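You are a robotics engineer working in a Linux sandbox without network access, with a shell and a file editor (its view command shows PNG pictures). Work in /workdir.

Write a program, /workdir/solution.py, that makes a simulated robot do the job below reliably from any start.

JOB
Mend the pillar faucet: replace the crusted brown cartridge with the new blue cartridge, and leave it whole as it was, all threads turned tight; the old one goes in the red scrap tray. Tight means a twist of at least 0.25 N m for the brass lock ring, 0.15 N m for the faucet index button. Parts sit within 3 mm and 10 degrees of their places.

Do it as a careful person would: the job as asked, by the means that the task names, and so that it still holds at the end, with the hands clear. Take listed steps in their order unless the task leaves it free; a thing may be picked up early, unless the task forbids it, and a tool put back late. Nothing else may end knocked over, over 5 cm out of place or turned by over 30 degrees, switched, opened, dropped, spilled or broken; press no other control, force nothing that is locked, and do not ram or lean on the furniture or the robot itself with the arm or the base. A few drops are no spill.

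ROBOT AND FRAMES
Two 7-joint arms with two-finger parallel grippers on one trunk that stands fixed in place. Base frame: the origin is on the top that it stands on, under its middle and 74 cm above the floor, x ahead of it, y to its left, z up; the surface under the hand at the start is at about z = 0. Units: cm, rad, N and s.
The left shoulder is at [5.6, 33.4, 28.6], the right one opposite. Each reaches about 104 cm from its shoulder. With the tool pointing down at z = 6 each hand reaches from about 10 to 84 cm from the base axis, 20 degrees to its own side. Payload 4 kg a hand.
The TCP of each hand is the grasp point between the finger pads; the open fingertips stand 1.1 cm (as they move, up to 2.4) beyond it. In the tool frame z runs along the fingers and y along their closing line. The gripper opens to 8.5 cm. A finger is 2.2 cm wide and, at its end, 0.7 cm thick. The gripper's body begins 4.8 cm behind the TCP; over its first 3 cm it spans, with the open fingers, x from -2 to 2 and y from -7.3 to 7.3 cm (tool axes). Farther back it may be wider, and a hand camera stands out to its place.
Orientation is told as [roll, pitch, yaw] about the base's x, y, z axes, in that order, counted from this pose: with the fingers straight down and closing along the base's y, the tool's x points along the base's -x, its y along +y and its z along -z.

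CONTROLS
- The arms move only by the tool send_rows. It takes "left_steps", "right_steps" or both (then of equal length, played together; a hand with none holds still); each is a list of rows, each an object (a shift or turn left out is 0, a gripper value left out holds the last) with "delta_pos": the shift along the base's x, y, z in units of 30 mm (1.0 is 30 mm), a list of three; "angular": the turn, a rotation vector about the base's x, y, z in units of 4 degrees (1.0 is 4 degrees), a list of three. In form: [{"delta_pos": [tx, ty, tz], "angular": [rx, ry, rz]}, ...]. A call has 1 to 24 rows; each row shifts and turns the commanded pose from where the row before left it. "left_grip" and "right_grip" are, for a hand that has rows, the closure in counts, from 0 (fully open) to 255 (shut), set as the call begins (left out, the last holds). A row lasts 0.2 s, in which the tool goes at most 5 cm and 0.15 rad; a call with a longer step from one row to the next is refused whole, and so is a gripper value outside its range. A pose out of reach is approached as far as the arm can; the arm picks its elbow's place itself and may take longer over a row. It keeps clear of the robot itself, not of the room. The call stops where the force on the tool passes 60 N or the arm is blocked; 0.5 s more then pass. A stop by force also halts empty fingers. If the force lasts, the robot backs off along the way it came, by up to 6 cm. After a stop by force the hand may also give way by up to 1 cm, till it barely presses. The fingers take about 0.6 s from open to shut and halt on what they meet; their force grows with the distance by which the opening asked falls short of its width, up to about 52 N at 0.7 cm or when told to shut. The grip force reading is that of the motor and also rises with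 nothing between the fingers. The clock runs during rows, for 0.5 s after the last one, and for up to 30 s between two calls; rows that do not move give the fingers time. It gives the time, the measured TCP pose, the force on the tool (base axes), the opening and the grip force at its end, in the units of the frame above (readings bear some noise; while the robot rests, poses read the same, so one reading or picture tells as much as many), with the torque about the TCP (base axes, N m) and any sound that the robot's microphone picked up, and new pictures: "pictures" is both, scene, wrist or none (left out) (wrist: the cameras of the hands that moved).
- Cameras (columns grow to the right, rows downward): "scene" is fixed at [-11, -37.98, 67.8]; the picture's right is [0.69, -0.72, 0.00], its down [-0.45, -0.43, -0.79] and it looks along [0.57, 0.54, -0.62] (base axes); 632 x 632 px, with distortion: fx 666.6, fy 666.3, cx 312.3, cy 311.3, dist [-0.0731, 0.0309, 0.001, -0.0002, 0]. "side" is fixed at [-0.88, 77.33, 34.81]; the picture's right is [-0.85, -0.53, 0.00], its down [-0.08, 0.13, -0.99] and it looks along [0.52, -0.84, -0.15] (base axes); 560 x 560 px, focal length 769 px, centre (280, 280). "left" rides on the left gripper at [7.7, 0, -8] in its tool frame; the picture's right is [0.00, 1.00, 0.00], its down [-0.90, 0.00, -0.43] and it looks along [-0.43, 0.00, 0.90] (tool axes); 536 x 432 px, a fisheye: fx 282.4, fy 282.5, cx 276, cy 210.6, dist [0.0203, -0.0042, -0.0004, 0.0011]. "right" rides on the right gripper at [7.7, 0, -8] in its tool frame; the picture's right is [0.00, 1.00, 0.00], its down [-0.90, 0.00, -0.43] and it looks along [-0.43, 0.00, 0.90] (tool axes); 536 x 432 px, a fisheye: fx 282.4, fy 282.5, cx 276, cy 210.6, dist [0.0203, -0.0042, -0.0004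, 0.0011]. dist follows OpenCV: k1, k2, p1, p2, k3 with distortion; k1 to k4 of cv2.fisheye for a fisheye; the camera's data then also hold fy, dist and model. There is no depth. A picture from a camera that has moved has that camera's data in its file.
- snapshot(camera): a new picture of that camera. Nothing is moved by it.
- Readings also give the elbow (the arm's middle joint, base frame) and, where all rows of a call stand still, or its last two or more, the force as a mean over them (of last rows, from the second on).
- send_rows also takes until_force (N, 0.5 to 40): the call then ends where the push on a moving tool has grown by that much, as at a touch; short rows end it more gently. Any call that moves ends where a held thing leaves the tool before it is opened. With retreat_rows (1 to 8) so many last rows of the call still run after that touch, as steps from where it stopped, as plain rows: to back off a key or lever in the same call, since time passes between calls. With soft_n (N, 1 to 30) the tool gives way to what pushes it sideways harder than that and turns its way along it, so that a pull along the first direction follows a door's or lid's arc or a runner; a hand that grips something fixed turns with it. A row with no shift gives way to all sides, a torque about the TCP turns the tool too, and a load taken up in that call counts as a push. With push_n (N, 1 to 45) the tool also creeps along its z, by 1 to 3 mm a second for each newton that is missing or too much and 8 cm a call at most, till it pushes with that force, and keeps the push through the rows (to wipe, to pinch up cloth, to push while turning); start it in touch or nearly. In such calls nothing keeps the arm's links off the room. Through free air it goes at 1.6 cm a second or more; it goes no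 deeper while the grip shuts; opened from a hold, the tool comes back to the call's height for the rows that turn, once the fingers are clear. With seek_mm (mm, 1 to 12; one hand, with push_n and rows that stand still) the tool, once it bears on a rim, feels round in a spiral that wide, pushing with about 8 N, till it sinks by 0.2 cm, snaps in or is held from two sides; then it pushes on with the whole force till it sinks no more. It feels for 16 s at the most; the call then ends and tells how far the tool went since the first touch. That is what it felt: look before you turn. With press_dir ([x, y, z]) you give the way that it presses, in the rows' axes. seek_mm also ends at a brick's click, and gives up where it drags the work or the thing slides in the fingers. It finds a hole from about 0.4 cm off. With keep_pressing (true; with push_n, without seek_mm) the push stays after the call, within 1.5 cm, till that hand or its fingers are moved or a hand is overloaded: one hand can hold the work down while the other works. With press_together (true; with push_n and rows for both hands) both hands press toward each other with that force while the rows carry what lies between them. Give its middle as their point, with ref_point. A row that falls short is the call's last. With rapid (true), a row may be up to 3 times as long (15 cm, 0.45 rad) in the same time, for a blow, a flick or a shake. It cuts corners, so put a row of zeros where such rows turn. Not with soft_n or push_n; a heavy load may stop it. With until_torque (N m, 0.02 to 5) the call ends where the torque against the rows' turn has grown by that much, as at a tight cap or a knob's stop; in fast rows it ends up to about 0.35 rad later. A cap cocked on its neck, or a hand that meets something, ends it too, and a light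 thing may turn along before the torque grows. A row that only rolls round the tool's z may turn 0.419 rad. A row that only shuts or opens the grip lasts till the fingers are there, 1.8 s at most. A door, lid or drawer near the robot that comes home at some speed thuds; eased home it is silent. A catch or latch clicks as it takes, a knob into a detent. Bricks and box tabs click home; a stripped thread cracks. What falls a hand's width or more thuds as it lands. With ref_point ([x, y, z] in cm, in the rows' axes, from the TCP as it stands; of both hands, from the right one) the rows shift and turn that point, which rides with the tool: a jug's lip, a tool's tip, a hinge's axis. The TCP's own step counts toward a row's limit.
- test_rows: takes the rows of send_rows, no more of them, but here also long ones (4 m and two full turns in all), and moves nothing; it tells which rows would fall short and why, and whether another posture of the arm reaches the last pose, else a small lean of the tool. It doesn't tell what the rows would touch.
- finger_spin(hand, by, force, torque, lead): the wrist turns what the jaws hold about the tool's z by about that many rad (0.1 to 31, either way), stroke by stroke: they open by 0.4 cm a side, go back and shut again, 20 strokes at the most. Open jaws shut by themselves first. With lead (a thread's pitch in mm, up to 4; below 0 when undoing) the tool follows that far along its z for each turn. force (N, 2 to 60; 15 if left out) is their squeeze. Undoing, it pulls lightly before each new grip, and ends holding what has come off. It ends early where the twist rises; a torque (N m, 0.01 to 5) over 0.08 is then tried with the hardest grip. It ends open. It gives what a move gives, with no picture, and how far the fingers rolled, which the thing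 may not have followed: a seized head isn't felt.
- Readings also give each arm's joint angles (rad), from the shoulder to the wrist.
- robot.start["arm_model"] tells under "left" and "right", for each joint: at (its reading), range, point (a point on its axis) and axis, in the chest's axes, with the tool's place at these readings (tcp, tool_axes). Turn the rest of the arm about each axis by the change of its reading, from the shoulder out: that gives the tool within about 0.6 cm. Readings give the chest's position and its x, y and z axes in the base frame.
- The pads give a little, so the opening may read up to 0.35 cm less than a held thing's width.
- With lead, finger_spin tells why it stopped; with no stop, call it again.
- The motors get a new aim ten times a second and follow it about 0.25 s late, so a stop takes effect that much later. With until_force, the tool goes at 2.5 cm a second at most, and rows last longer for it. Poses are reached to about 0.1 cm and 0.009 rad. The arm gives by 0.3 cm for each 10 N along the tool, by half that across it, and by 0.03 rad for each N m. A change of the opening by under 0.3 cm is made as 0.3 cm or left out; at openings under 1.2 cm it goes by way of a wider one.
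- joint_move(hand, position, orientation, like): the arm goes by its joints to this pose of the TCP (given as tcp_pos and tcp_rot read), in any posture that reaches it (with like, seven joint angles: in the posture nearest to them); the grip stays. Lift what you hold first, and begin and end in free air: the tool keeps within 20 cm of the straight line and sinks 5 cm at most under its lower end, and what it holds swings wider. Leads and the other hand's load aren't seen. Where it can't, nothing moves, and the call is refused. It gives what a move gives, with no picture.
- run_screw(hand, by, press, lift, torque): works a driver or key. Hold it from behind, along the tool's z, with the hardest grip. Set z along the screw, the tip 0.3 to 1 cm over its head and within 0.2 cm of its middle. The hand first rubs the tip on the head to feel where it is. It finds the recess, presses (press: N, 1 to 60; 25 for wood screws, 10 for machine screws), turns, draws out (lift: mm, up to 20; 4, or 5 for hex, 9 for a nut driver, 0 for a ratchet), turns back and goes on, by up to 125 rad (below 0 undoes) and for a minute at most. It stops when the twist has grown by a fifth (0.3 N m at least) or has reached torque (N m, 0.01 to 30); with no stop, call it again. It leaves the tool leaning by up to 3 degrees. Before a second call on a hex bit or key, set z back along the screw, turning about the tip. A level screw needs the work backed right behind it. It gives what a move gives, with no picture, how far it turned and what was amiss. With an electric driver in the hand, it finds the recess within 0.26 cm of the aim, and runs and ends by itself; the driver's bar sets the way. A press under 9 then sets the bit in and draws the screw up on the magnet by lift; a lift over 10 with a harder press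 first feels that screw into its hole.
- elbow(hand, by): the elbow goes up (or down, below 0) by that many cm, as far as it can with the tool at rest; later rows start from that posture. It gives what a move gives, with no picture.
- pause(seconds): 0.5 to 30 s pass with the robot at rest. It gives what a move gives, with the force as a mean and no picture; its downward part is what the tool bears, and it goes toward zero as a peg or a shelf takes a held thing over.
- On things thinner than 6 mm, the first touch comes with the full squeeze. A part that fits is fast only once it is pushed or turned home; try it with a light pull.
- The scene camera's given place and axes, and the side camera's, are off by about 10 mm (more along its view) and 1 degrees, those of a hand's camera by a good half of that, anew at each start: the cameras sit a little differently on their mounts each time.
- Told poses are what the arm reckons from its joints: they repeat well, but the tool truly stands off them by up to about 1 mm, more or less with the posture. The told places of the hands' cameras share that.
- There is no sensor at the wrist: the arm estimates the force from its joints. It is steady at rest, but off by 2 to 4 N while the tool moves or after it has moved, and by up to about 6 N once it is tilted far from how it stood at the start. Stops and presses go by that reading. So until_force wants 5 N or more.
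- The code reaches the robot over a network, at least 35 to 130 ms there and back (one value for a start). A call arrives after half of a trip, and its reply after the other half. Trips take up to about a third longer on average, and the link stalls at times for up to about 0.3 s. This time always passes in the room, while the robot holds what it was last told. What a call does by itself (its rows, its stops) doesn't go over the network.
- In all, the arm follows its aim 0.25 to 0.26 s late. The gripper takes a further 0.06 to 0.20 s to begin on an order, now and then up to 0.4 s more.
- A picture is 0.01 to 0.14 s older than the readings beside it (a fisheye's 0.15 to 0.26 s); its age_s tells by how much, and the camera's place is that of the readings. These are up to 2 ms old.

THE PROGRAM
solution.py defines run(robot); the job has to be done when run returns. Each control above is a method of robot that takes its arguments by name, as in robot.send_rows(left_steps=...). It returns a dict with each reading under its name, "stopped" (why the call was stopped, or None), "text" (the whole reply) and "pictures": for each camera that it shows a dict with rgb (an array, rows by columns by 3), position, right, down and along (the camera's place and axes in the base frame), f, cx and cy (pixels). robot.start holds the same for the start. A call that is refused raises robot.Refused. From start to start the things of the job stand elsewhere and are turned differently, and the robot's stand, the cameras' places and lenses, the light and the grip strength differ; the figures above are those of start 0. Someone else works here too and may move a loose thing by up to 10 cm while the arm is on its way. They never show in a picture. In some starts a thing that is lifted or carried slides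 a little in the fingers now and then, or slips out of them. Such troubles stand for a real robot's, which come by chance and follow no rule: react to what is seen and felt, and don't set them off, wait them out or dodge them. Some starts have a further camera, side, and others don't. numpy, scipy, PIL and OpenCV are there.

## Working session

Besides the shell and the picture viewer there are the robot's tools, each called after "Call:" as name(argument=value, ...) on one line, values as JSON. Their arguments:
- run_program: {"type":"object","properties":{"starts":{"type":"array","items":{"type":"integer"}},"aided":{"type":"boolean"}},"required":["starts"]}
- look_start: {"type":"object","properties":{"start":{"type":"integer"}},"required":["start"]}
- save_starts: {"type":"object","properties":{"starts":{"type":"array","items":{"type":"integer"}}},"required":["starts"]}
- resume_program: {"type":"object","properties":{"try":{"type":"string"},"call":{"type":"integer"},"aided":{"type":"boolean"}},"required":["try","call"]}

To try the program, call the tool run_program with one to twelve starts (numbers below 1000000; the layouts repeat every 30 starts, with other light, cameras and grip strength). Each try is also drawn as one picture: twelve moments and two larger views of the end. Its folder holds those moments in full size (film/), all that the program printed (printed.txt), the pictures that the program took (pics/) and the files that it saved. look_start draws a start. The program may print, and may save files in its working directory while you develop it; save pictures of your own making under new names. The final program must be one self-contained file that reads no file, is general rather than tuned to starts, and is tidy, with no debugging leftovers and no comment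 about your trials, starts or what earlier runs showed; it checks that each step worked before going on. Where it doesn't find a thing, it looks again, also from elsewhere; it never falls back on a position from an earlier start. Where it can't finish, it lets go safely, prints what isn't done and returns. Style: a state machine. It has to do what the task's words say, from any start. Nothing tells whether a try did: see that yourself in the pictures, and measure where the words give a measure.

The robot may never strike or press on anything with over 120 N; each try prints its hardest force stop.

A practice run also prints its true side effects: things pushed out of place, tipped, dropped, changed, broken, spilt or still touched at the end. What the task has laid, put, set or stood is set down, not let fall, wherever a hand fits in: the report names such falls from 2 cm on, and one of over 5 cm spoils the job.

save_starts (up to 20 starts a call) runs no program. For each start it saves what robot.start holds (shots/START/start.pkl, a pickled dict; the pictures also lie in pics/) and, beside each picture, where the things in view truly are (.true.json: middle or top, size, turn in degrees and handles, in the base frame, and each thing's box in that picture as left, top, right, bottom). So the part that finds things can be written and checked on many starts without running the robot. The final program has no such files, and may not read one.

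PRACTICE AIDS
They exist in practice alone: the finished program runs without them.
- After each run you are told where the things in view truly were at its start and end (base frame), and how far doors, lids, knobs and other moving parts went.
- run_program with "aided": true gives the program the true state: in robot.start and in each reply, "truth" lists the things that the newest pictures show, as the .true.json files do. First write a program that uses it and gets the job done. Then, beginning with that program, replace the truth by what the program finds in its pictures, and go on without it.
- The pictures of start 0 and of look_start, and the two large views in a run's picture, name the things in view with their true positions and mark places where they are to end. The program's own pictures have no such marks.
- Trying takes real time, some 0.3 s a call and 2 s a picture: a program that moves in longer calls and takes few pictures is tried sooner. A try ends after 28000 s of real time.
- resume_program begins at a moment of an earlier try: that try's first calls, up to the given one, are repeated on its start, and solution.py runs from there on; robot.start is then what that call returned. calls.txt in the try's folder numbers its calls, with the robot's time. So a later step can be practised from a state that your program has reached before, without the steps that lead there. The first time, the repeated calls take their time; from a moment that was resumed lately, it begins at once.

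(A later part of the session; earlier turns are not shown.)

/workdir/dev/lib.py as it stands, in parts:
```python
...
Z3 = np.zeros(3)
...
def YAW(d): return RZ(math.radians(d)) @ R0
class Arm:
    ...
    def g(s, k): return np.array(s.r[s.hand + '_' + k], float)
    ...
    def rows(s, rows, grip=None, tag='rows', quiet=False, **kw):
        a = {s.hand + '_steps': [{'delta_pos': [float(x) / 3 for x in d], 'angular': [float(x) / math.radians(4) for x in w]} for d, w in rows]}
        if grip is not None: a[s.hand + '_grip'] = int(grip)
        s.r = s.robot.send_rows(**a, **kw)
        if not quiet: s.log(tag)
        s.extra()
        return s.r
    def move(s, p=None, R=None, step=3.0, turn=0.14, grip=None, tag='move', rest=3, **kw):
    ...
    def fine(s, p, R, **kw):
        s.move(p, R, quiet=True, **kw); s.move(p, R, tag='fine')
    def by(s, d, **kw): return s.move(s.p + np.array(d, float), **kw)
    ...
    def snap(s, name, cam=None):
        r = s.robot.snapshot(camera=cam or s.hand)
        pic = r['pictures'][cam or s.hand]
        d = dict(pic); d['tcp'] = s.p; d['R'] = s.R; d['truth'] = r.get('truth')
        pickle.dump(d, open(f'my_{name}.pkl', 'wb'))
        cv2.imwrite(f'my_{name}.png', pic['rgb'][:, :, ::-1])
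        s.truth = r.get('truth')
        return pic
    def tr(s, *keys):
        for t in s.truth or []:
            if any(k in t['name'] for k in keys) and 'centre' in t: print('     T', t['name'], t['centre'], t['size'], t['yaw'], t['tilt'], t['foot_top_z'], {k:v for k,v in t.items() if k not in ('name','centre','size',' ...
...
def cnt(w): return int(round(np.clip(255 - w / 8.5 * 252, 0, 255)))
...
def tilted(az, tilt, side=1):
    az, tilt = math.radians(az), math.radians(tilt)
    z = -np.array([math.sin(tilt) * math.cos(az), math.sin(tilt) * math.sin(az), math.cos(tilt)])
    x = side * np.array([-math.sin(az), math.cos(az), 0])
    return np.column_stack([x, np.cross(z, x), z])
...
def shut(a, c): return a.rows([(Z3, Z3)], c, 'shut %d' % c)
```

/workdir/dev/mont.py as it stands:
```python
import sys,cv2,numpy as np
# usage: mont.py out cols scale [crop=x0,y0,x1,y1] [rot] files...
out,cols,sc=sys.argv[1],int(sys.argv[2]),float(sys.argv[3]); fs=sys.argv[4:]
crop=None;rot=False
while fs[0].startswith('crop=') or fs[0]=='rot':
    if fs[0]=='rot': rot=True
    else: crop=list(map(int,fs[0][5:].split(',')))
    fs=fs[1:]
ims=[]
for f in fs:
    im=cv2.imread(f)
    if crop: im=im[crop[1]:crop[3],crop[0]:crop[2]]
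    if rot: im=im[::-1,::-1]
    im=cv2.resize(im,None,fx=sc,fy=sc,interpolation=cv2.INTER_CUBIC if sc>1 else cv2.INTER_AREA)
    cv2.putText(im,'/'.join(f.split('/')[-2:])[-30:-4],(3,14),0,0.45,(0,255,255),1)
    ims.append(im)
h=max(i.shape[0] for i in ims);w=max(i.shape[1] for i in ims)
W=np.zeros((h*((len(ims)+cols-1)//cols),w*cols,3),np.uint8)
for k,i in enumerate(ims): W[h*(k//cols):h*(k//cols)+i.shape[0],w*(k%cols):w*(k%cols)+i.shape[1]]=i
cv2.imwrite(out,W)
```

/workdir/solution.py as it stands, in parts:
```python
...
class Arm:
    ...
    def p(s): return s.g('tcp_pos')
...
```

```bash
cd /workdir && cat runs/016_start0/printed.txt | cut -c1-260
```

```text
[828.9] rows: p=[37.68 6.17 11.35] rot=[0.0 0.003 -0.118] F=[-1.8 0.7 3.3] T=[-0.05 0.23 0.19] w=5.08 gf=51.7 j7=1.297 stop=None
[830.0] rows: p=[37.67 6.16 11.34] rot=[0.002 0.002 -0.118] F=[-1.1 1.5 4.8] T=[-0.05 0.2 0.19] w=5.08 gf=51.5 j7=1.293 stop=None
[831.3] rows: p=[37.68 6.19 11.33] rot=[0.0 0.002 -0.118] F=[-2.7 -0.6 9.0] T=[-0.12 0.21 0.2] w=5.08 gf=51.3 j7=1.295 stop=None
[832.5] rows: p=[37.67 6.18 11.33] rot=[0.0 0.0 -0.119] F=[-1.6 0.3 10.5] T=[-0.14 0.21 0.19] w=5.08 gf=51.6 j7=1.293 stop=None
[833.7] rows: p=[37.68 6.19 11.32] rot=[0.0 0.0 -0.119] F=[-1.8 -0.4 14.1] T=[-0.18 0.22 0.2] w=5.08 gf=51.3 j7=1.293 stop=None
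[834.9] rows: p=[37.68 6.2 11.32] rot=[0.0 0.0 -0.119] F=[-2.1 -0.9 16.1] T=[-0.19 0.23 0.19] w=5.08 gf=51.9 j7=1.293 stop=None
[836.0] rows: p=[37.68 6.2 11.31] rot=[0.002 -0.002 -0.119] F=[-2.5 -1.9 19.8] T=[-0.18 0.26 0.2] w=5.08 gf=51.8 j7=1.293 stop=None
[837.2] rows: p=[37.68 6.2 11.3] rot=[0.002 -0.002 -0.117] F=[-2.7 -2.5 21.6] T=[-0.15 0.25 0.21] w=5.08 gf=52.0 j7=1.293 stop=None
[838.4] rows: p=[37.68 6.21 11.3] rot=[0.004 -0.002 -0.117] F=[-2.9 -2.9 23.4] T=[-0.15 0.27 0.21] w=5.08 gf=51.9 j7=1.292 stop=None
[839.7] rows: p=[37.69 6.18 11.15] rot=[0.004 -0.004 -0.119] F=[-3.1 -3.1 25.2] T=[-0.13 0.15 0.19] w=5.08 gf=51.6 j7=1.29 stop=None
     T pillar faucet on its stone block [38.0, 8.2, 5.4] [17.0, 12.4, 9.2] -97.0 0 [0.8, 10.0] 
     T faucet bell shroud [37.8, 6.2, 10.4] [5.1, 5.1, 3.0] -96.0 0 [8.9, 11.9] 
[841.7] shut 62: p=[37.69 6.14 11.17] rot=[0.004 -0.004 -0.119] F=[0.9 0.8 2.6] T=[-0.02 0.13 0.14] w=6.44 gf=0.1 j7=1.292 stop=None
[843.0] move: p=[37.76 6.21 17.91] rot=[0.004 0.009 -0.125] F=[-0.5 1.3 1.4] T=[-0.29 0.0 0.07] w=6.44 gf=0.0 j7=1.351 stop=None
[845.6] move: p=[25.94 28.88 18.88] rot=[-0.009 0.002 0.679] F=[0.4 0.7 1.9] T=[-0.02 0.02 0.13] w=6.44 gf=0.1 j7=2.15 stop=None
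[846.9] move: p=[26.08 29.07 7.06] rot=[-0.002 0.002 0.677] F=[0.7 1.2 2.2] T=[-0.27 0.12 0.13] w=6.44 gf=0.0 j7=2.059 stop=None
[847.9] move: p=[25.96 29.0 3.24] rot=[0.007 -0.007 0.684] F=[2.2 -0.5 1.8] T=[0.05 0.24 0.23] w=6.44 gf=0.0 j7=2.032 stop=None
[849.6] shut 255: p=[25.92 28.98 3.25] rot=[0.007 -0.005 0.684] F=[1.7 -0.6 2.7] T=[0.11 0.15 0.18] w=3.81 gf=50.8 j7=2.033 stop=None
[851.4] move: p=[26.01 28.91 18.98] rot=[-0.002 0.0 0.684] F=[0.9 0.0 -1.5] T=[0.04 0.23 0.11] w=3.81 gf=51.3 j7=2.154 stop=None
[855.7] fine: p=[37.71 6.17 17.74] rot=[0.0 0.0 0.684] F=[0.1 -0.1 1.0] T=[0.15 0.17 0.05] w=3.81 gf=50.7 j7=2.105 stop=None
[860.3] move: p=[37.77 6.16 14.4] rot=[0.0 0.0 0.684] F=[1.5 0.4 1.9] T=[-0.24 0.06 0.06] w=3.81 gf=50.3 j7=2.082 stop=stopped in row 18 (right hand): the force on the tool changed by as much as was asked; the commanded pose now lies on the row's line as far a
     | stopped in row 18 (right hand): the force on the tool changed by as much as was asked; the commanded pose now lies on the row's line, as far along as the tool got
     T cross handle [37.8, 6.2, 12.9] [5.8, 5.8, 1.8] -96.0 1 [11.9, 13.9] 
[861.6] shut 62: p=[37.76 6.16 14.39] rot=[0.0 0.0 0.684] F=[1.0 0.4 1.3] T=[-0.24 0.06 0.06] w=6.51 gf=0.0 j7=2.082 stop=None
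[862.6] move: p=[37.64 6.18 19.06] rot=[0.002 -0.002 0.684] F=[0.1 0.0 1.9] T=[0.03 0.19 0.24] w=6.51 gf=0.1 j7=2.122 stop=None
[864.8] move: p=[25.85 19.98 18.86] rot=[-0.002 -0.002 0.52] F=[1.5 0.0 2.0] T=[-0.03 0.18 0.2] w=4.2 gf=0.1 j7=1.796 stop=None
[866.2] move: p=[25.96 19.98 7.06] rot=[-0.002 -0.002 0.52] F=[0.4 -0.6 3.3] T=[-0.02 0.19 0.05] w=4.2 gf=0.2 j7=1.71 stop=None
[867.1] move: p=[25.85 20.02 3.4] rot=[-0.004 0.007 0.529] F=[0.4 0.9 1.8] T=[-0.15 0.09 0.15] w=4.2 gf=0.1 j7=1.709 stop=None
[868.3] shut 255: p=[25.89 19.98 3.38] rot=[-0.004 0.005 0.529] F=[1.2 0.3 1.3] T=[-0.07 0.26 0.13] w=2.55 gf=51.4 j7=1.709 stop=None
[870.2] move: p=[25.87 20.04 19.07] rot=[0.005 0.0 0.524] F=[0.0 0.9 0.9] T=[-0.25 -0.08 0.1] w=2.55 gf=51.6 j7=1.799 stop=None
[874.2] fine: p=[37.76 6.17 17.93] rot=[-0.002 -0.003 0.524] F=[0.2 -0.2 1.7] T=[0.08 0.02 0.1] w=2.55 gf=51.9 j7=1.96 stop=None
[877.7] move: p=[37.71 6.16 16.94] rot=[-0.002 -0.001 0.524] F=[1.0 -0.8 3.1] T=[0.18 0.3 0.02] w=2.55 gf=51.7 j7=1.953 stop=stopped in row 14 (right hand): the force on the tool changed by as much as was asked; the commanded pose now lies on the row's line as
     | stopped in row 14 (right hand): the force on the tool changed by as much as was asked; the commanded pose now lies on the row's line, as far along as the tool got
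     T faucet index button [37.7, 6.2, 15.0] [2.6, 2.6, 1.4] -50.0 0 [14.3, 15.7] 
[879.0] shut 190: p=[37.71 6.16 16.93] rot=[-0.002 -0.001 0.524] F=[1.0 -0.8 2.9] T=[0.17 0.28 0.02] w=2.55 gf=22.5 j7=1.951 stop=None
[883.2] roll -4.60: p=[37.75 6.12 16.79] rot=[0.0 0.003 2.201] F=[-0.3 -3.1 0.4] T=[-0.11 -0.14 0.01] w=2.55 gf=20.9 j7=-1.143 stop=None
[884.1] shut 148: p=[37.74 6.21 16.82] rot=[-0.002 0.002 2.206] F=[-1.1 0.6 2.3] T=[-0.02 -0.08 -0.04] w=3.57 gf=0.0 j7=-1.141 stop=None
[888.5] roll 4.58: p=[37.78 6.22 16.86] rot=[0.007 -0.003 0.501] F=[-0.3 0.1 0.9] T=[-0.02 0.14 0.19] w=3.57 gf=0.1 j7=2.04 stop=None
[889.4] shut 190: p=[37.77 6.16 16.83] rot=[0.005 -0.003 0.501] F=[0.0 -0.7 0.8] T=[0.09 0.14 0.27] w=2.55 gf=20.5 j7=2.039 stop=None
[893.6] roll -4.60: p=[37.73 6.2 16.72] rot=[0.0 0.0 2.182] F=[-1.2 0.3 3.1] T=[-0.31 -0.14 0.23] w=2.55 gf=20.1 j7=-1.117 stop=None
[894.7] shut 148: p=[37.73 6.21 16.73] rot=[0.0 -0.001 2.182] F=[-0.8 2.0 3.1] T=[-0.23 -0.16 0.2] w=3.57 gf=0.1 j7=-1.117 stop=None
[899.0] roll 4.60: p=[37.81 6.21 16.65] rot=[0.003 0.0 0.501] F=[-0.3 0.0 0.9] T=[0.06 -0.04 0.12] w=3.57 gf=0.1 j7=2.007 stop=None
[900.0] shut 190: p=[37.75 6.18 16.66] rot=[0.002 -0.001 0.503] F=[-0.1 -0.7 0.9] T=[0.12 0.07 0.15] w=2.55 gf=20.2 j7=2.007 stop=None
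[904.2] roll -4.60: p=[37.74 6.17 16.56] rot=[0.002 -0.002 2.182] F=[1.0 -0.7 2.2] T=[-0.06 0.16 0.28] w=2.55 gf=20.5 j7=-1.129 stop=None
[905.2] shut 148: p=[37.74 6.18 16.57] rot=[0.002 0.0 2.182] F=[0.7 0.2 2.2] T=[-0.05 0.12 0.25] w=3.57 gf=0.0 j7=-1.129 stop=None
[909.3] roll 4.60: p=[37.76 6.2 16.59] rot=[0.007 -0.004 0.506] F=[0.0 0.0 0.3] T=[-0.02 -0.04 0.17] w=3.57 gf=0.0 j7=2.021 stop=None
[910.3] shut 190: p=[37.76 6.17 16.56] rot=[0.005 -0.002 0.506] F=[0.2 -0.3 1.2] T=[0.0 -0.03 0.14] w=2.55 gf=20.7 j7=2.021 stop=None
[914.5] roll -4.60: p=[37.74 6.18 16.45] rot=[0.002 0.002 2.185] F=[1.1 -1.8 1.3] T=[0.14 0.3 0.13] w=2.52 gf=19.1 j7=-1.161 stop=None
[915.5] shut 148: p=[37.74 6.19 16.46] rot=[0.002 0.0 2.184] F=[0.9 -0.7 1.0] T=[0.2 0.25 0.18] w=3.57 gf=0.0 j7=-1.162 stop=None
[919.6] roll 4.60: p=[37.77 6.21 16.48] rot=[0.009 -0.002 0.508] F=[0.1 2.2 1.5] T=[-0.49 0.17 0.07] w=3.57 gf=0.0 j7=2.009 stop=None
[920.6] shut 190: p=[37.76 6.19 16.46] rot=[0.0 -0.004 0.501] F=[0.5 2.4 1.1] T=[-0.47 0.26 0.05] w=2.59 gf=24.8 j7=2.0 stop=None
[924.8] roll -4.60: p=[37.73 6.19 16.35] rot=[0.002 0.0 2.182] F=[0.6 -0.7 1.3] T=[-0.14 0.04 0.12] w=2.55 gf=24.4 j7=-1.133 stop=None
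[926.2] shut 148: p=[37.73 6.2 16.36] rot=[0.002 0.002 2.183] F=[0.2 0.9 1.4] T=[-0.14 0.03 0.14] w=3.6 gf=0.1 j7=-1.134 stop=None
[930.3] roll 4.60: p=[37.82 6.22 16.35] rot=[0.005 -0.003 0.501] F=[0.3 -0.1 1.7] T=[0.08 0.16 0.21] w=3.6 gf=0.1 j7=1.997 stop=None
     T faucet index button [37.7, 6.2, 14.5] [2.6, 2.6, 1.4] 72.0 0 [13.8, 15.2] 
[946.9] finger_spin['right' 5 20 1.5 0.3]: p=[37.76 6.15 16.23] rot=[-0.002 0.002 -1.292] F=[-0.1 0.2 0.3] T=[-0.08 -0.03 -0.04] w=3.88 gf=0.0 j7=0.466 stop=the twist at the wrist rose to the torque asked for
     | heard: snap
     | fingers rolled: 2.688
     | strokes: 3
     | stopped: the twist at the wrist rose to the torque asked for
     T faucet index button [37.7, 6.2, 14.4] [2.6, 2.6, 1.4] -54.0 0 [13.7, 15.1] 
[949.2] roll 1.79: p=[37.79 6.14 16.25] rot=[0.003 0.0 0.504] F=[1.5 -0.8 1.1] T=[0.09 0.3 0.22] w=3.88 gf=0.0 j7=1.908 stop=None
[950.4] shut 255: p=[37.77 6.18 16.24] rot=[0.005 0.0 0.504] F=[0.5 0.7 0.8] T=[0.22 0.43 0.15] w=2.55 gf=51.7 j7=1.908 stop=None
[951.6] roll -0.06: p=[37.77 6.18 16.24] rot=[0.005 -0.002 0.445] F=[0.7 0.0 0.9] T=[0.17 0.25 0.24] w=2.55 gf=51.9 j7=1.852 stop=None
[952.8] roll -0.06: p=[37.74 6.17 16.23] rot=[0.004 0.0 0.386] F=[1.8 0.8 1.7] T=[-0.08 0.26 0.44] w=2.52 gf=52.1 j7=1.796 stop=None
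     T faucet index button [37.7, 6.2, 14.4] [2.6, 2.6, 1.4] -54.0 0 [13.7, 15.1] 
[954.0] roll -0.06: p=[37.72 6.16 16.23] rot=[0.003 0.0 0.328] F=[0.2 -0.1 1.2] T=[-0.17 0.29 0.38] w=2.55 gf=51.8 j7=1.742 stop=None
[955.2] roll -0.06: p=[37.74 6.17 16.23] rot=[0.002 0.0 0.262] F=[0.2 0.4 0.8] T=[0.06 0.02 0.26] w=2.48 gf=51.6 j7=1.682 stop=None
[956.4] roll -0.06: p=[37.71 6.17 16.23] rot=[0.002 0.0 0.204] F=[-0.3 2.1 2.0] T=[-0.22 0.06 0.24] w=2.48 gf=51.8 j7=1.623 stop=None
     T faucet index button [37.7, 6.2, 14.4] [2.6, 2.6, 1.4] -57.0 0 [13.7, 15.1] 
[957.7] roll -0.06: p=[37.71 6.17 16.23] rot=[0.002 0.0 0.148] F=[0.7 0.7 2.0] T=[0.05 0.1 0.31] w=2.48 gf=52.5 j7=1.573 stop=None
[958.8] roll -0.06: p=[37.7 6.16 16.24] rot=[0.002 0.0 0.093] F=[1.0 -0.5 3.3] T=[0.11 0.16 0.31] w=2.48 gf=51.8 j7=1.52 stop=None
[960.0] roll -0.06: p=[37.7 6.16 16.24] rot=[0.002 0.002 0.037] F=[0.2 1.8 3.2] T=[0.25 0.06 0.63] w=2.48 gf=52.1 j7=1.47 stop=None
     T faucet index button [37.7, 6.2, 14.4] [2.6, 2.6, 1.4] -63.0 0 [13.7, 15.1] 
[961.3] roll -0.06: p=[37.73 6.16 16.24] rot=[0.004 0.004 -0.023] F=[-0.4 0.9 1.5] T=[0.28 0.08 0.62] w=2.48 gf=51.8 j7=1.417 stop=None
[962.5] roll -0.06: p=[37.75 6.16 16.24] rot=[0.002 0.002 -0.091] F=[1.1 -0.6 2.7] T=[0.16 0.07 0.36] w=2.55 gf=52.1 j7=1.349 stop=None
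[963.6] roll -0.06: p=[37.73 6.16 16.23] rot=[0.002 0.002 -0.147] F=[-0.5 0.4 1.7] T=[0.03 -0.16 0.48] w=2.52 gf=51.4 j7=1.299 stop=None
     T faucet index button [37.7, 6.2, 14.4] [2.6, 2.6, 1.4] -65.0 0 [13.7, 15.1] 
[964.9] roll -0.06: p=[37.71 6.17 16.23] rot=[0.0 0.003 -0.206] F=[-0.4 0.4 1.9] T=[-0.24 0.02 0.49] w=2.55 gf=51.1 j7=1.244 stop=None
[966.1] roll -0.06: p=[37.74 6.16 16.22] rot=[0.0 0.004 -0.271] F=[0.9 0.9 1.3] T=[0.0 -0.1 0.55] w=2.55 gf=51.5 j7=1.187 stop=None
[967.2] roll -0.06: p=[37.72 6.17 16.21] rot=[0.0 0.004 -0.328] F=[0.0 -0.1 1.4] T=[-0.08 0.03 0.48] w=2.59 gf=51.6 j7=1.134 stop=None
     T faucet index button [37.7, 6.2, 14.4] [2.6, 2.6, 1.4] -66.0 0 [13.7, 15.1] 
```

View /workdir/runs/016_start0/film.png

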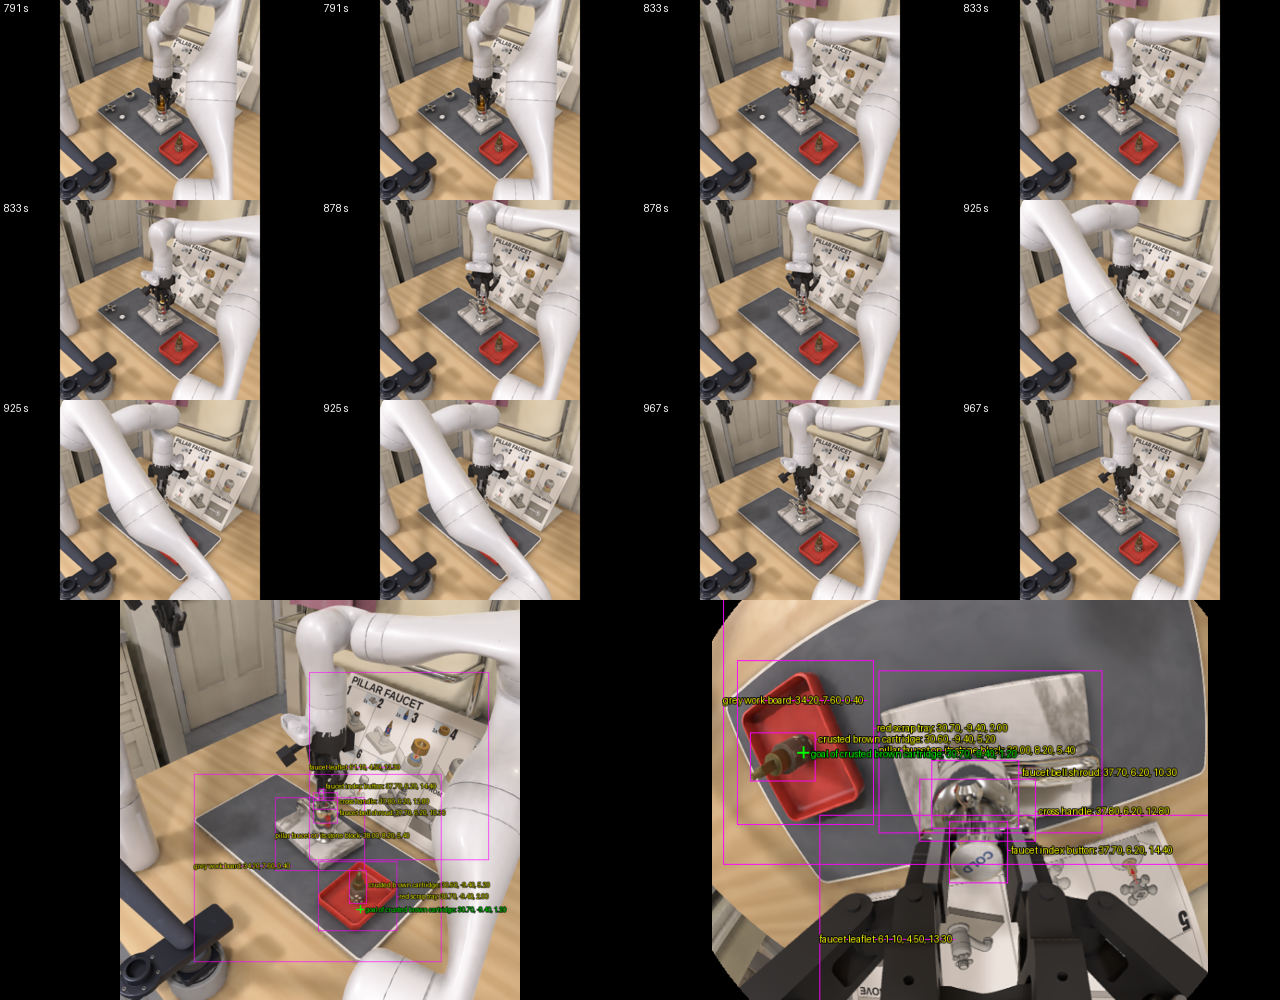

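```bash
cd /workdir && cat > dev/e1.py <<'EOF'
def run(robot):
    a = Arm(robot, 'right'); b = Arm(robot, 'left')
    F = np.array([37.72, 6.17, 0]); R = YAW(-7)
    a.rows([(np.array([0,0,-0.3]), Z3)] + [(Z3, Z3)] * 2)
    shut(a, cnt(6.5)); a.move([F[0], F[1], 15.5], R, rest=0)
    shut(a, cnt(2.4))
    a.fine([F[0], F[1], 15.0], R)
    a.by([0,0,-2.0], step=0.1, until_force=5, rest=0)
    a.snap('p0s', 'side'); a.tr('shroud', 'pillar')
    for i in range(12):
        a.rows([(np.array([0,0,-0.2]), Z3)] + [(Z3, Z3)] * 2)
        if a.g('contact_force')[2] > 46 or 'snap' in a.r['text']: break
    a.snap('p1s', 'side'); a.tr('shroud', 'pillar')
    a.move([F[0], F[1], 16], R, rest=0)
    shut(a, cnt(6.5))
    a.snap('p2'); a.tr('shroud', 'pillar')
    # left hand hold-down
    b.r = a.r
    az = 83 + 45
    P = F + 4.8 * np.array([math.cos(math.radians(az)), math.sin(math.radians(az)), 0]); P[2] = 2.8
    RL = tilted(az - 15, 40, -1)
    tip = RL[:, 2] * 2.36
    b.move(P - tip - RL[:, 2] * 14 + [0, 0, 6], RL, grip=255, rest=0)
    b.move(P - tip + [0, 0, 1.0], RL, rest=2)
    b.by([0, 0, -2.0], step=0.1, until_force=5, rest=0)
    b.rows([(np.array([0, 0, -0.4]), Z3)] + [(Z3, Z3)] * 2)
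    a.r = b.r
    a.snap('p3s', 'side'); a.snap('p3c', 'scene'); a.tr('shroud', 'pillar')
    R = YAW(-60)
    a.move([F[0], F[1], 16], R, rest=0)
    a.move([F[0], F[1], 11.15], R, rest=2)
    a.snap('p4s', 'side'); a.snap('p4')
    shut(a, 255)
    for i in range(10):
        a.rows([(np.array([0,0,0.15]), Z3)] + [(Z3, Z3)] * 2)
        print('    left F', a.r['left_contact_force'])
        if 'pop' in a.r['text']: break
    a.snap('p5s', 'side'); a.tr('shroud', 'pillar')
EOF
cat dev/lib.py dev/e1.py > solution.py
```

```text
(no output)
```

Call:
resume_program(try="runs/015_start0", call=305, aided=true)

```text
start 0: the program ran to its end; ended at 875 s after 41 calls; force stops 0; side effects: tp bell is still touched; picture: runs/017_start0/film.png
truly, at the start (base frame, cm): pillar faucet on its stone block middle [38.1, 8.5, 5.4], turned -96.0 degrees; new blue cartridge middle [26.8, 4.0, 4.8], turned -163.0 degrees; cross handle middle [37.9, 6.5, 12.8], turned -96.0 degrees; faucet bell shroud middle [37.9, 6.5, 10.3], turned -96.0 degrees; faucet index button middle [37.9, 6.5, 14.4], turned -96.0 degrees; red scrap tray top [30.7, -9.4, 1.2], turned -90.0 degrees; faucet leaflet middle [61.1, 4.5, 13.3], turned -92.0 degrees; red scrap tray middle [30.7, -9.4, 2.0], turned -90.0 degrees; grey work board middle [34.2, 7.6, 0.4], turned -90.0 degrees; left sliding door middle [80.0, 7.0, 29.5], slid to 51.9 (shut 0.0, open 51.9)
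truly, at the end (base frame, cm): pillar faucet on its stone block middle [37.9, 8.1, 5.4], turned -97.0 degrees; new blue cartridge middle [37.7, 6.1, 10.7], turned -96.0 degrees; cross handle middle [26.0, 29.0, 1.7], turned -96.0 degrees; brass lock ring middle [37.7, 6.1, 9.9], turned 146.0 degrees; faucet bell shroud middle [37.7, 6.1, 11.5], turned -96.0 degrees; faucet index button middle [25.9, 20.0, 1.5], turned -51.0 degrees; crusted brown cartridge middle [30.6, -9.4, 5.2], turned -95.0 degrees; red scrap tray top [30.7, -9.4, 1.2], turned -90.0 degrees; grey work board middle [34.2, 7.6, 0.4], turned -90.0 degrees; red scrap tray middle [30.7, -9.4, 2.0], turned -90.0 degrees; faucet leaflet middle [61.1, 4.5, 13.3], turned -92.0 degrees
truly, parts that move: left sliding door slides from 0 (shut) to 519 (open) mm: 519 at the start, 519 to 519 on the way, 519 at the end
 at its end (1 is at the shoulder); short by 1.5 cm and 0.122 rad)
[858.1] move: p=[33.45 28.07 20.91] rot=[0.55 -0.218 -1.979] F=[-1.2 0.7 1.1] T=[-0.09 -0.46 -0.08] w=0.0 gf=41.6 j7=3.061 stop=None
     | left hand out of reach, approached as far as the arm can: row 4 (row 4: joint 4, 6, 7 at its end (1 is at the shoulder); short by 2.8 cm and 0.105 rad)
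[860.7] move: p=[33.51 28.15 20.23] rot=[0.543 -0.236 -1.967] F=[-1.0 0.7 0.0] T=[-0.17 -0.55 0.13] w=0.0 gf=41.9 j7=3.06 stop=None
     | left hand out of reach, approached as far as the arm can: row 10 (row 10: joint 4, 6, 7 at its end (1 is at the shoulder); short by 0.3 cm and 0.017 rad)
[862.0] rows: p=[33.64 28.21 19.95] rot=[0.532 -0.239 -1.949] F=[-0.8 -0.6 -0.1] T=[0.01 -0.4 0.07] w=0.0 gf=41.4 j7=3.049 stop=None
     T pillar faucet on its stone block [38.0, 8.2, 5.4] [17.0, 12.4, 9.2] -97.0 0 [0.8, 10.0] 
     T faucet bell shroud [37.7, 6.2, 10.3] [5.1, 5.1, 3.0] -96.0 0 [8.8, 11.8] 
[864.2] move: p=[37.83 6.01 15.7] rot=[0.002 -0.005 -1.058] F=[0.4 -1.1 2.0] T=[0.17 0.14 0.16] w=6.47 gf=0.1 j7=0.48 stop=None
[865.5] move: p=[37.71 6.2 11.1] rot=[0.0 0.003 -1.042] F=[1.0 0.9 1.4] T=[-0.27 0.25 0.06] w=6.47 gf=0.1 j7=0.457 stop=None
[867.4] shut 255: p=[37.73 6.22 11.14] rot=[0.002 0.003 -1.042] F=[0.9 0.7 1.6] T=[-0.28 0.21 0.02] w=5.0 gf=51.4 j7=0.456 stop=None
[868.6] rows: p=[37.73 6.22 11.15] rot=[0.002 0.003 -1.042] F=[1.1 1.0 -1.3] T=[-0.27 0.22 0.02] w=5.0 gf=51.5 j7=0.456 stop=None
    left F [-0.7, -0.6, -0.1]
[869.8] rows: p=[37.73 6.22 11.15] rot=[0.002 0.003 -1.042] F=[1.4 1.7 -7.4] T=[-0.26 0.21 0.02] w=5.0 gf=51.0 j7=0.457 stop=None
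    left F [-0.8, -0.8, 0.0]
[870.9] rows: p=[37.73 6.22 11.15] rot=[0.002 0.003 -1.042] F=[1.2 1.8 -10.7] T=[-0.25 0.2 0.01] w=5.0 gf=51.5 j7=0.449 stop=None
    left F [-0.9, -0.6, 0.1]
[872.1] rows: p=[37.72 6.22 11.15] rot=[0.002 0.003 -1.042] F=[1.6 2.3 -15.9] T=[-0.26 0.18 0.0] w=5.0 gf=51.2 j7=0.447 stop=None
    left F [-0.8, -0.6, 0.0]
[873.3] rows: p=[37.69 6.17 11.2] rot=[-0.003 -0.001 -1.042] F=[0.9 0.5 -16.8] T=[-0.36 0.11 0.0] w=5.0 gf=51.0 j7=0.45 stop=None
    left F [-0.7, -0.9, 0.0]
[874.5] rows: p=[37.71 6.15 12.3] rot=[0.004 0.002 -1.042] F=[-2.1 -3.4 0.2] T=[-0.28 -0.04 0.14] w=5.0 gf=51.7 j7=0.457 stop=None
     | heard: pop
    left F [-0.9, -0.6, 0.0]
     T pillar faucet on its stone block [37.9, 8.1, 5.4] [17.0, 12.4, 9.2] -97.0 0 [0.8, 10.0] 
     T faucet bell shroud [37.7, 6.1, 11.5] [5.1, 5.1, 3.0] -96.0 1 [10.0, 13.1]
```

```bash
cd /workdir && cat runs/017_start0/printed.txt | cut -c1-230 | head -40; cd runs/017_start0; python3 ../../dev/mont.py ../../v/a.png 3 0.8 my_p0s.png my_p1s.png my_p2.png my_p3s.png my_p3c.png my_p4.png
```

```text
[828.9] rows: p=[37.68 6.18 11.34] rot=[0.0 0.002 -0.118] F=[-2.2 0.5 5.2] T=[-0.12 0.21 0.15] w=5.08 gf=51.7 j7=1.295 stop=None
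[830.2] shut 62: p=[37.67 6.17 11.34] rot=[0.0 0.002 -0.12] F=[0.8 0.6 2.4] T=[-0.08 0.11 0.12] w=6.44 gf=0.0 j7=1.292 stop=None
[831.2] move: p=[37.81 6.14 15.41] rot=[0.002 0.0 -0.12] F=[0.4 1.2 1.2] T=[-0.1 0.23 0.34] w=6.44 gf=0.1 j7=1.333 stop=None
[832.4] shut 184: p=[37.78 6.17 15.4] rot=[0.0 0.0 -0.12] F=[0.3 1.3 1.1] T=[-0.11 0.24 0.34] w=2.31 gf=0.1 j7=1.333 stop=None
[835.2] fine: p=[37.65 6.16 15.01] rot=[0.002 0.0 -0.12] F=[-0.4 0.9 2.7] T=[-0.04 0.0 0.42] w=2.31 gf=0.0 j7=1.328 stop=None
[838.0] move: p=[37.64 6.2 14.33] rot=[0.0 0.0 -0.12] F=[0.4 0.8 3.0] T=[-0.13 0.24 0.24] w=2.31 gf=0.5 j7=1.316 stop=stopped in row 11 (right hand): the force on the tool changed by as much as was asked; the commanded pose now li
     | stopped in row 11 (right hand): the force on the tool changed by as much as was asked; the commanded pose now lies on the row's line, as far along as the tool got
     T pillar faucet on its stone block [37.9, 8.2, 5.4] [17.0, 12.4, 9.2] -97.0 0 [0.8, 10.0] 
     T faucet bell shroud [37.7, 6.2, 10.4] [5.1, 5.1, 3.0] -96.0 0 [8.9, 11.9] 
[839.2] rows: p=[37.65 6.22 14.32] rot=[0.0 0.0 -0.12] F=[0.3 0.5 5.8] T=[-0.16 0.25 0.24] w=2.31 gf=0.2 j7=1.316 stop=None
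[840.4] rows: p=[37.64 6.25 14.32] rot=[0.0 -0.002 -0.119] F=[-0.2 -0.4 9.5] T=[-0.19 0.25 0.24] w=2.31 gf=0.3 j7=1.316 stop=None
[841.6] rows: p=[37.65 6.25 14.31] rot=[0.002 0.0 -0.119] F=[-1.3 -0.6 13.1] T=[-0.21 0.28 0.23] w=2.31 gf=0.7 j7=1.316 stop=None
[842.8] rows: p=[37.66 6.26 14.3] rot=[0.002 -0.002 -0.119] F=[-1.7 -1.4 16.8] T=[-0.27 0.3 0.24] w=2.34 gf=0.5 j7=1.316 stop=None
[843.9] rows: p=[37.64 6.26 14.29] rot=[0.004 -0.003 -0.119] F=[-0.9 -0.9 20.0] T=[-0.31 0.28 0.23] w=2.34 gf=1.1 j7=1.314 stop=None
[845.1] rows: p=[37.65 6.28 14.28] rot=[0.0 -0.004 -0.119] F=[-2.4 -2.7 23.8] T=[-0.4 0.32 0.24] w=2.42 gf=3.0 j7=1.316 stop=None
[846.3] rows: p=[37.64 6.28 14.28] rot=[0.002 -0.005 -0.119] F=[-1.5 -2.5 27.2] T=[-0.42 0.31 0.23] w=2.42 gf=3.0 j7=1.312 stop=None
[847.5] rows: p=[37.64 6.3 14.27] rot=[0.002 -0.007 -0.119] F=[-1.8 -3.3 30.7] T=[-0.46 0.31 0.22] w=2.42 gf=3.7 j7=1.312 stop=None
[848.6] rows: p=[37.64 6.3 14.27] rot=[0.002 -0.007 -0.119] F=[-2.0 -3.9 32.7] T=[-0.46 0.31 0.23] w=2.42 gf=4.4 j7=1.312 stop=None
[849.8] rows: p=[37.65 6.31 14.25] rot=[0.004 -0.007 -0.119] F=[-2.2 -4.8 36.1] T=[-0.46 0.34 0.22] w=2.45 gf=5.4 j7=1.312 stop=None
[851.0] rows: p=[37.63 6.32 14.2] rot=[-0.002 -0.007 -0.119] F=[-2.9 -5.8 39.0] T=[-0.55 0.35 0.24] w=2.45 gf=5.9 j7=1.312 stop=None
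     | heard: snap
     T pillar faucet on its stone block [38.0, 8.2, 5.4] [17.0, 12.4, 9.2] -97.0 0 [0.8, 10.0] 
     T faucet bell shroud [37.7, 6.2, 10.3] [5.1, 5.1, 3.0] -96.0 0 [8.8, 11.8] 
[851.9] move: p=[37.66 6.17 14.21] rot=[0.004 0.012 -0.117] F=[-0.7 2.4 7.5] T=[-0.29 0.09 0.1] w=2.31 gf=0.0 j7=1.33 stop=None
[853.4] shut 62: p=[37.64 6.17 14.22] rot=[0.002 0.012 -0.119] F=[0.1 1.3 1.8] T=[-0.19 0.1 0.09] w=6.47 gf=0.1 j7=1.33 stop=None
     T pillar faucet on its stone block [38.0, 8.2, 5.4] [17.0, 12.4, 9.2] -97.0 0 [0.8, 10.0] 
     T faucet bell shroud [37.7, 6.2, 10.3] [5.1, 5.1, 3.0] -96.0 0 [8.8, 11.8] 
[856.7] move: p=[33.42 34.51 26.66] rot=[0.459 -0.265 -1.679] F=[-1.5 -0.1 -0.5] T=[-0.05 -0.54 -0.01] w=0.0 gf=41.8 j7=3.056 stop=None
     | left hand out of reach, approached as far as the arm can: row 13 (row 13: joint 6, 7 at its end (1 is at the shoulder); short by 1.5 cm and 0.122 rad)
[858.1] move: p=[33.45 28.07 20.91] rot=[0.55 -0.218 -1.979] F=[-1.2 0.7 1.1] T=[-0.09 -0.46 -0.08] w=0.0 gf=41.6 j7=3.061 stop=None
     | left hand out of reach, approached as far as the arm can: row 4 (row 4: joint 4, 6, 7 at its end (1 is at the shoulder); short by 2.8 cm and 0.105 rad)
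[860.7] move: p=[33.51 28.15 20.23] rot=[0.543 -0.236 -1.967] F=[-1.0 0.7 0.0] T=[-0.17 -0.55 0.13] w=0.0 gf=41.9 j7=3.06 stop=None
     | left hand out of reach, approached as far as the arm can: row 10 (row 10: joint 4, 6, 7 at its end (1 is at the shoulder); short by 0.3 cm and 0.017 rad)
[862.0] rows: p=[33.64 28.21 19.95] rot=[0.532 -0.239 -1.949] F=[-0.8 -0.6 -0.1] T=[0.01 -0.4 0.07] w=0.0 gf=41.4 j7=3.049 stop=None
     T pillar faucet on its stone block [38.0, 8.2, 5.4] [17.0, 12.4, 9.2] -97.0 0 [0.8, 10.0] 
     T faucet bell shroud [37.7, 6.2, 10.3] [5.1, 5.1, 3.0] -96.0 0 [8.8, 11.8] 
[864.2] move: p=[37.83 6.01 15.7] rot=[0.002 -0.005 -1.058] F=[0.4 -1.1 2.0] T=[0.17 0.14 0.16] w=6.47 gf=0.1 j7=0.48 stop=None
[865.5] move: p=[37.71 6.2 11.1] rot=[0.0 0.003 -1.042] F=[1.0 0.9 1.4] T=[-0.27 0.25 0.06] w=6.47 gf=0.1 j7=0.457 stop=None
[867.4] shut 255: p=[37.73 6.22 11.14] rot=[0.002 0.003 -1.042] F=[0.9 0.7 1.6] T=[-0.28 0.21 0.02] w=5.0 gf=51.4 j7=0.456 stop=None
[868.6] rows: p=[37.73 6.22 11.15] rot=[0.002 0.003 -1.042] F=[1.1 1.0 -1.3] T=[-0.27 0.22 0.02] w=5.0 gf=51.5 j7=0.456 stop=None
```

View /workdir/v/a.png

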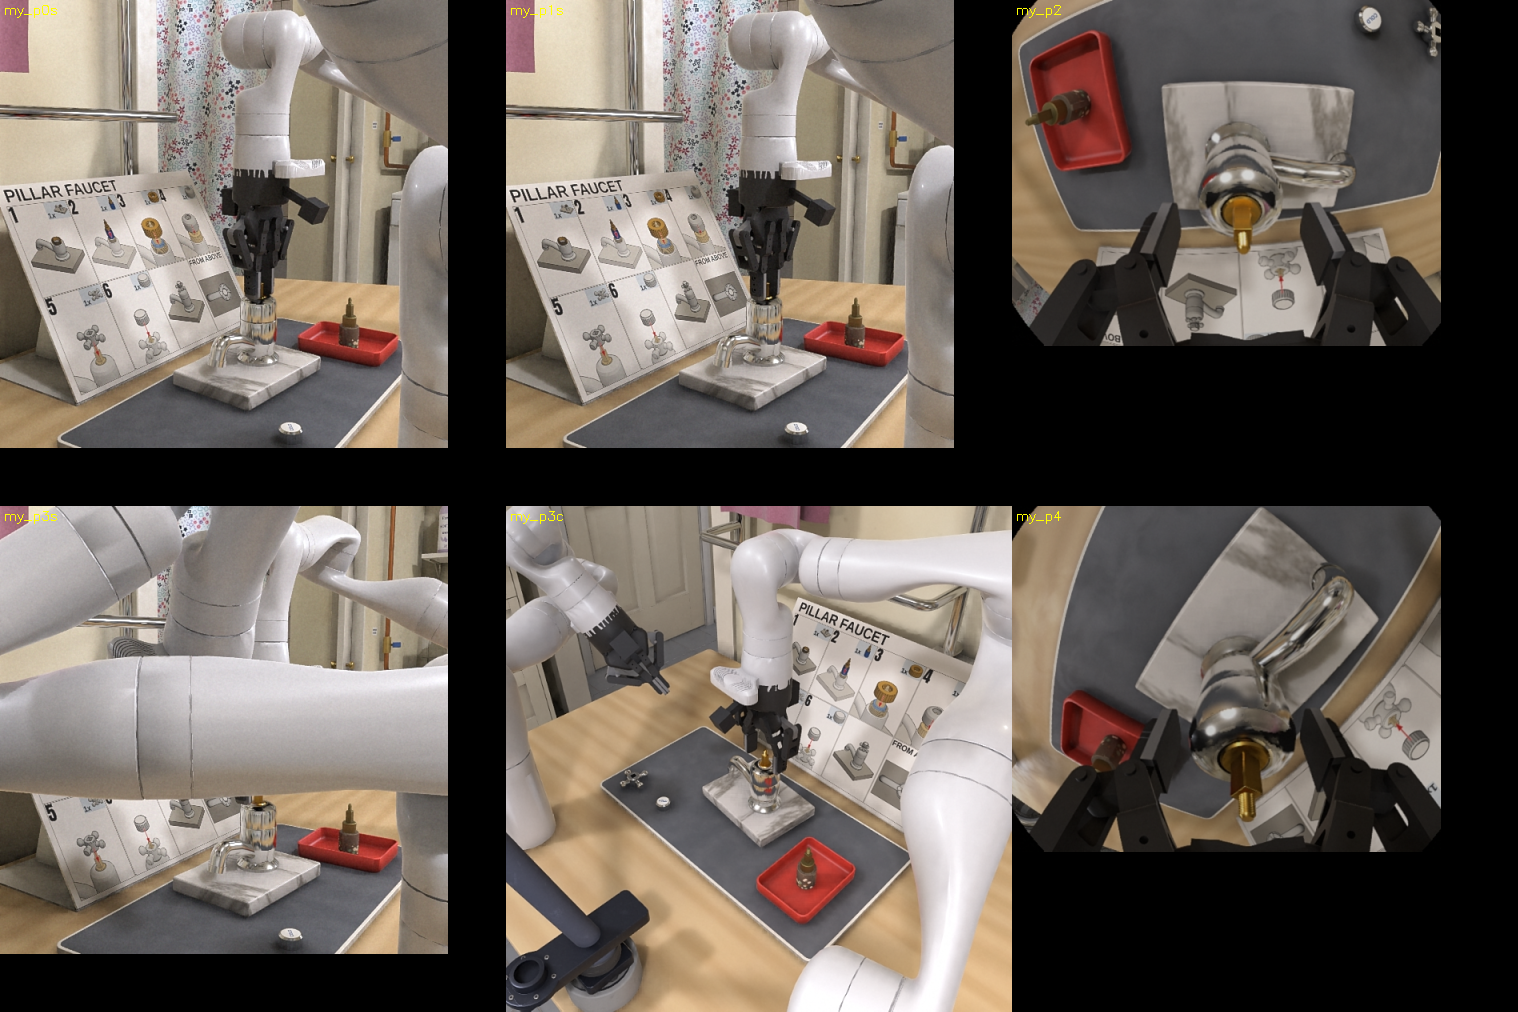

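```bash
cd /workdir && cat > dev/arm.py <<'EOF'
import math
import numpy as np
import cv2
from scipy.optimize import least_squares
from scipy.spatial.transform import Rotation

# ------------------------------------------------------------------ arm

TOOL_DOWN = np.diag([-1.0, 1.0, -1.0])
STILL = (np.zeros(3), np.zeros(3))
SHUT = 255


def about_z(angle):
    return Rotation.from_euler('z', angle).as_matrix()


def wrap(angle, period=2 * math.pi):
    return (angle + period / 2) % period - period / 2


def counts(width):
    """Gripper closure that gives this opening in cm."""
    return int(round(np.clip(255 - width / 8.5 * 252, 0, 255)))


class Arm:
    """One arm. Keeps the commanded pose, from which all rows are counted."""

    def __init__(self, robot, hand):
        self.robot, self.hand, self.reply = robot, hand, robot.start
        self.heard = ''
        self.yaw = self.read('tcp_rot')[2]
        self.adopt_measured()

    def read(self, name):
        return np.array(self.reply[f'{self.hand}_{name}'], float)

    @property
    def pos(self):
        return self.read('tcp_pos')

    @property
    def axes(self):
        return Rotation.from_euler('xyz', self.read('tcp_rot')).as_matrix() @ TOOL_DOWN

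    @property
    def width(self):
        return float(self.read('gripper_width'))

    @property
    def lift_force(self):
        return self.read('contact_force')[2]

    def adopt_measured(self):
        self.aim, self.aim_axes = self.pos, self.axes
        self.yaw += wrap(self.read('tcp_rot')[2] - self.yaw)

    def send(self, rows, grip=None, **options):
        """Plays (shift in cm, turn in rad) rows; True if all of them ran."""
        for first in range(0, len(rows), 24):
            part = rows[first:first + 24]
            call = {f'{self.hand}_steps': [{'delta_pos': (shift / 3).tolist(), 'angular': (turn / math.radians(4)).tolist()}
                                           for shift, turn in part]}
            if grip is not None:
                call[f'{self.hand}_grip'] = grip
            self.reply = self.robot.send_rows(**call, **options)
            text = self.reply['text']
            self.heard += ' '.join(line for line in text.split('\n') if line.startswith('heard'))
            self.log(part, grip)
            if self.reply['stopped'] and 'on the row' in self.reply['stopped']:
                along = part[0][0] / np.linalg.norm(part[0][0])
                self.aim = self.aim + along * np.dot(self.pos - self.aim, along)
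                return False
            if self.reply['stopped'] or 'out of reach' in text:
                self.adopt_measured()
                return False
            for shift, turn in part:
                self.aim = self.aim + shift
                self.aim_axes = Rotation.from_rotvec(turn).as_matrix() @ self.aim_axes
                self.yaw += turn[2]
        return True

    def log(self, part, grip):
        r = self.reply; h = self.hand
        d = sum(p[0] for p in part); w = sum(p[1] for p in part)
        print(f"[{r['time']:.1f}] {h[0]} n={len(part)} d={np.round(d, 2).tolist()} w={w[2]:.2f} g={grip}: p={r[h+'_tcp_pos']} rot={r[h+'_tcp_rot']} F={r[h+'_contact_force']} T={r[h+'_ft_torque']} w={r[h+'_gripper_width']} gf={r[h+'_grip_force']} j7={r[h+'_joint angles'][6]}".replace(', ', ' '))
        for l in r['text'].split('\n'):
            if not l.startswith(('left_', 'right_', 'time', 'chest')) and 'joints allow' not in l: print('     |', l[:150])

    def path(self, points, yaw=None, step=4.0):
        """Rows through the points with the fingers down; the yaw changes on the longest leg."""
        points = [self.aim] + [np.array(p, float) for p in points]
        legs = np.diff(points, axis=0)
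        level = Rotation.from_matrix(about_z(self.yaw) @ TOOL_DOWN @ self.aim_axes.T).as_rotvec()
        turn = 0.0 if yaw is None else yaw - self.yaw
        main = int(np.argmax(np.linalg.norm(legs[:, :2], axis=1)))
        rows = [(np.zeros(3), level / n) for n in [math.ceil(np.linalg.norm(level) / 0.14)] for _ in range(n)] \
            if np.linalg.norm(level) > 1e-3 else []
        for i, leg in enumerate(legs):
            spin = turn if i == main else 0.0
            length = np.linalg.norm(leg)
            together = max(math.ceil(length / step), math.ceil(abs(spin) / 0.145))
            shifts, spins = math.ceil(length / step - 1e-6), math.ceil(abs(spin) / 0.41 - 1e-6)
            if together <= shifts + spins and length > 1e-6:
                rows += [(leg / together, np.array([0, 0, spin / together]))] * together
            else:
                rows += [(leg / max(shifts, 1), np.zeros(3))] * shifts
                rows += [(np.zeros(3), np.array([0, 0, spin / max(spins, 1)]))] * spins
        return rows or [STILL]

    def go(self, *points, yaw=None, grip=None, step=4.0, rest=0, **options):
        return self.send(self.path(points, yaw, step) + [STILL] * rest, grip, **options)
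EOF
cat > dev/e1.py <<'EOF'
import pickle
def snap(a, name):
    r = a.robot.snapshot(camera='right')
    pic = r['pictures']['right']
    d = dict(pic); d['tcp'] = np.array(r['right_tcp_pos']); d['rot'] = r['right_tcp_rot']; d['truth'] = r.get('truth'); d['w'] = r['right_gripper_width']
    pickle.dump(d, open(f'my_{name}.pkl', 'wb'))
    print('   snap', name, r['time'], r['right_tcp_pos'], r['right_tcp_rot'], pic.get('age_s'))
    for t in r.get('truth') or []:
        if 'centre' in t: a.known[t['name']] = t
def run(robot):
    a = Arm(robot, 'right'); b = Arm(robot, 'left')
    a.known = {t['name']: t for t in robot.start['truth'] if 'centre' in t}
    b.go((36, 60, 36))
    a.go((29, 8, 32), yaw=0, rest=1)
    snap(a, 'o')
    F = a.known['faucet index button']['centre']
    for i, y in enumerate((0, -80, -160, -235)):
        a.go((F[0], F[1], 21), yaw=math.radians(y), rest=1)
        snap(a, f'c{i}')
    c = a.known['new blue cartridge']
    C = c['centre']
    a.go((C[0], C[1], 21), yaw=0, rest=1); snap(a, 'n0')
    az = math.atan2(C[1] - F[1], C[0] - F[0]) - math.pi   # yaw that points the camera away from the faucet
    y = az + wrap(math.radians(c['yaw'] + 90) - az, math.pi / 2)
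    y = wrap(y + math.radians(75)) - math.radians(75)
    print('cart yaw', c['yaw'], 'tool', math.degrees(y))
    a.go((C[0], C[1], 21), (C[0], C[1], 12), yaw=y, rest=1); snap(a, 'n1')
    print(robot.test_rows(right_steps=[{'delta_pos': [0, 0, -3]}])['text'])
    a.go((C[0], C[1], 21))
    print({k: (v['centre'], v['yaw']) for k, v in a.known.items()})
EOF
cat dev/arm.py dev/e1.py > solution.py
```

```text
(no output)
```

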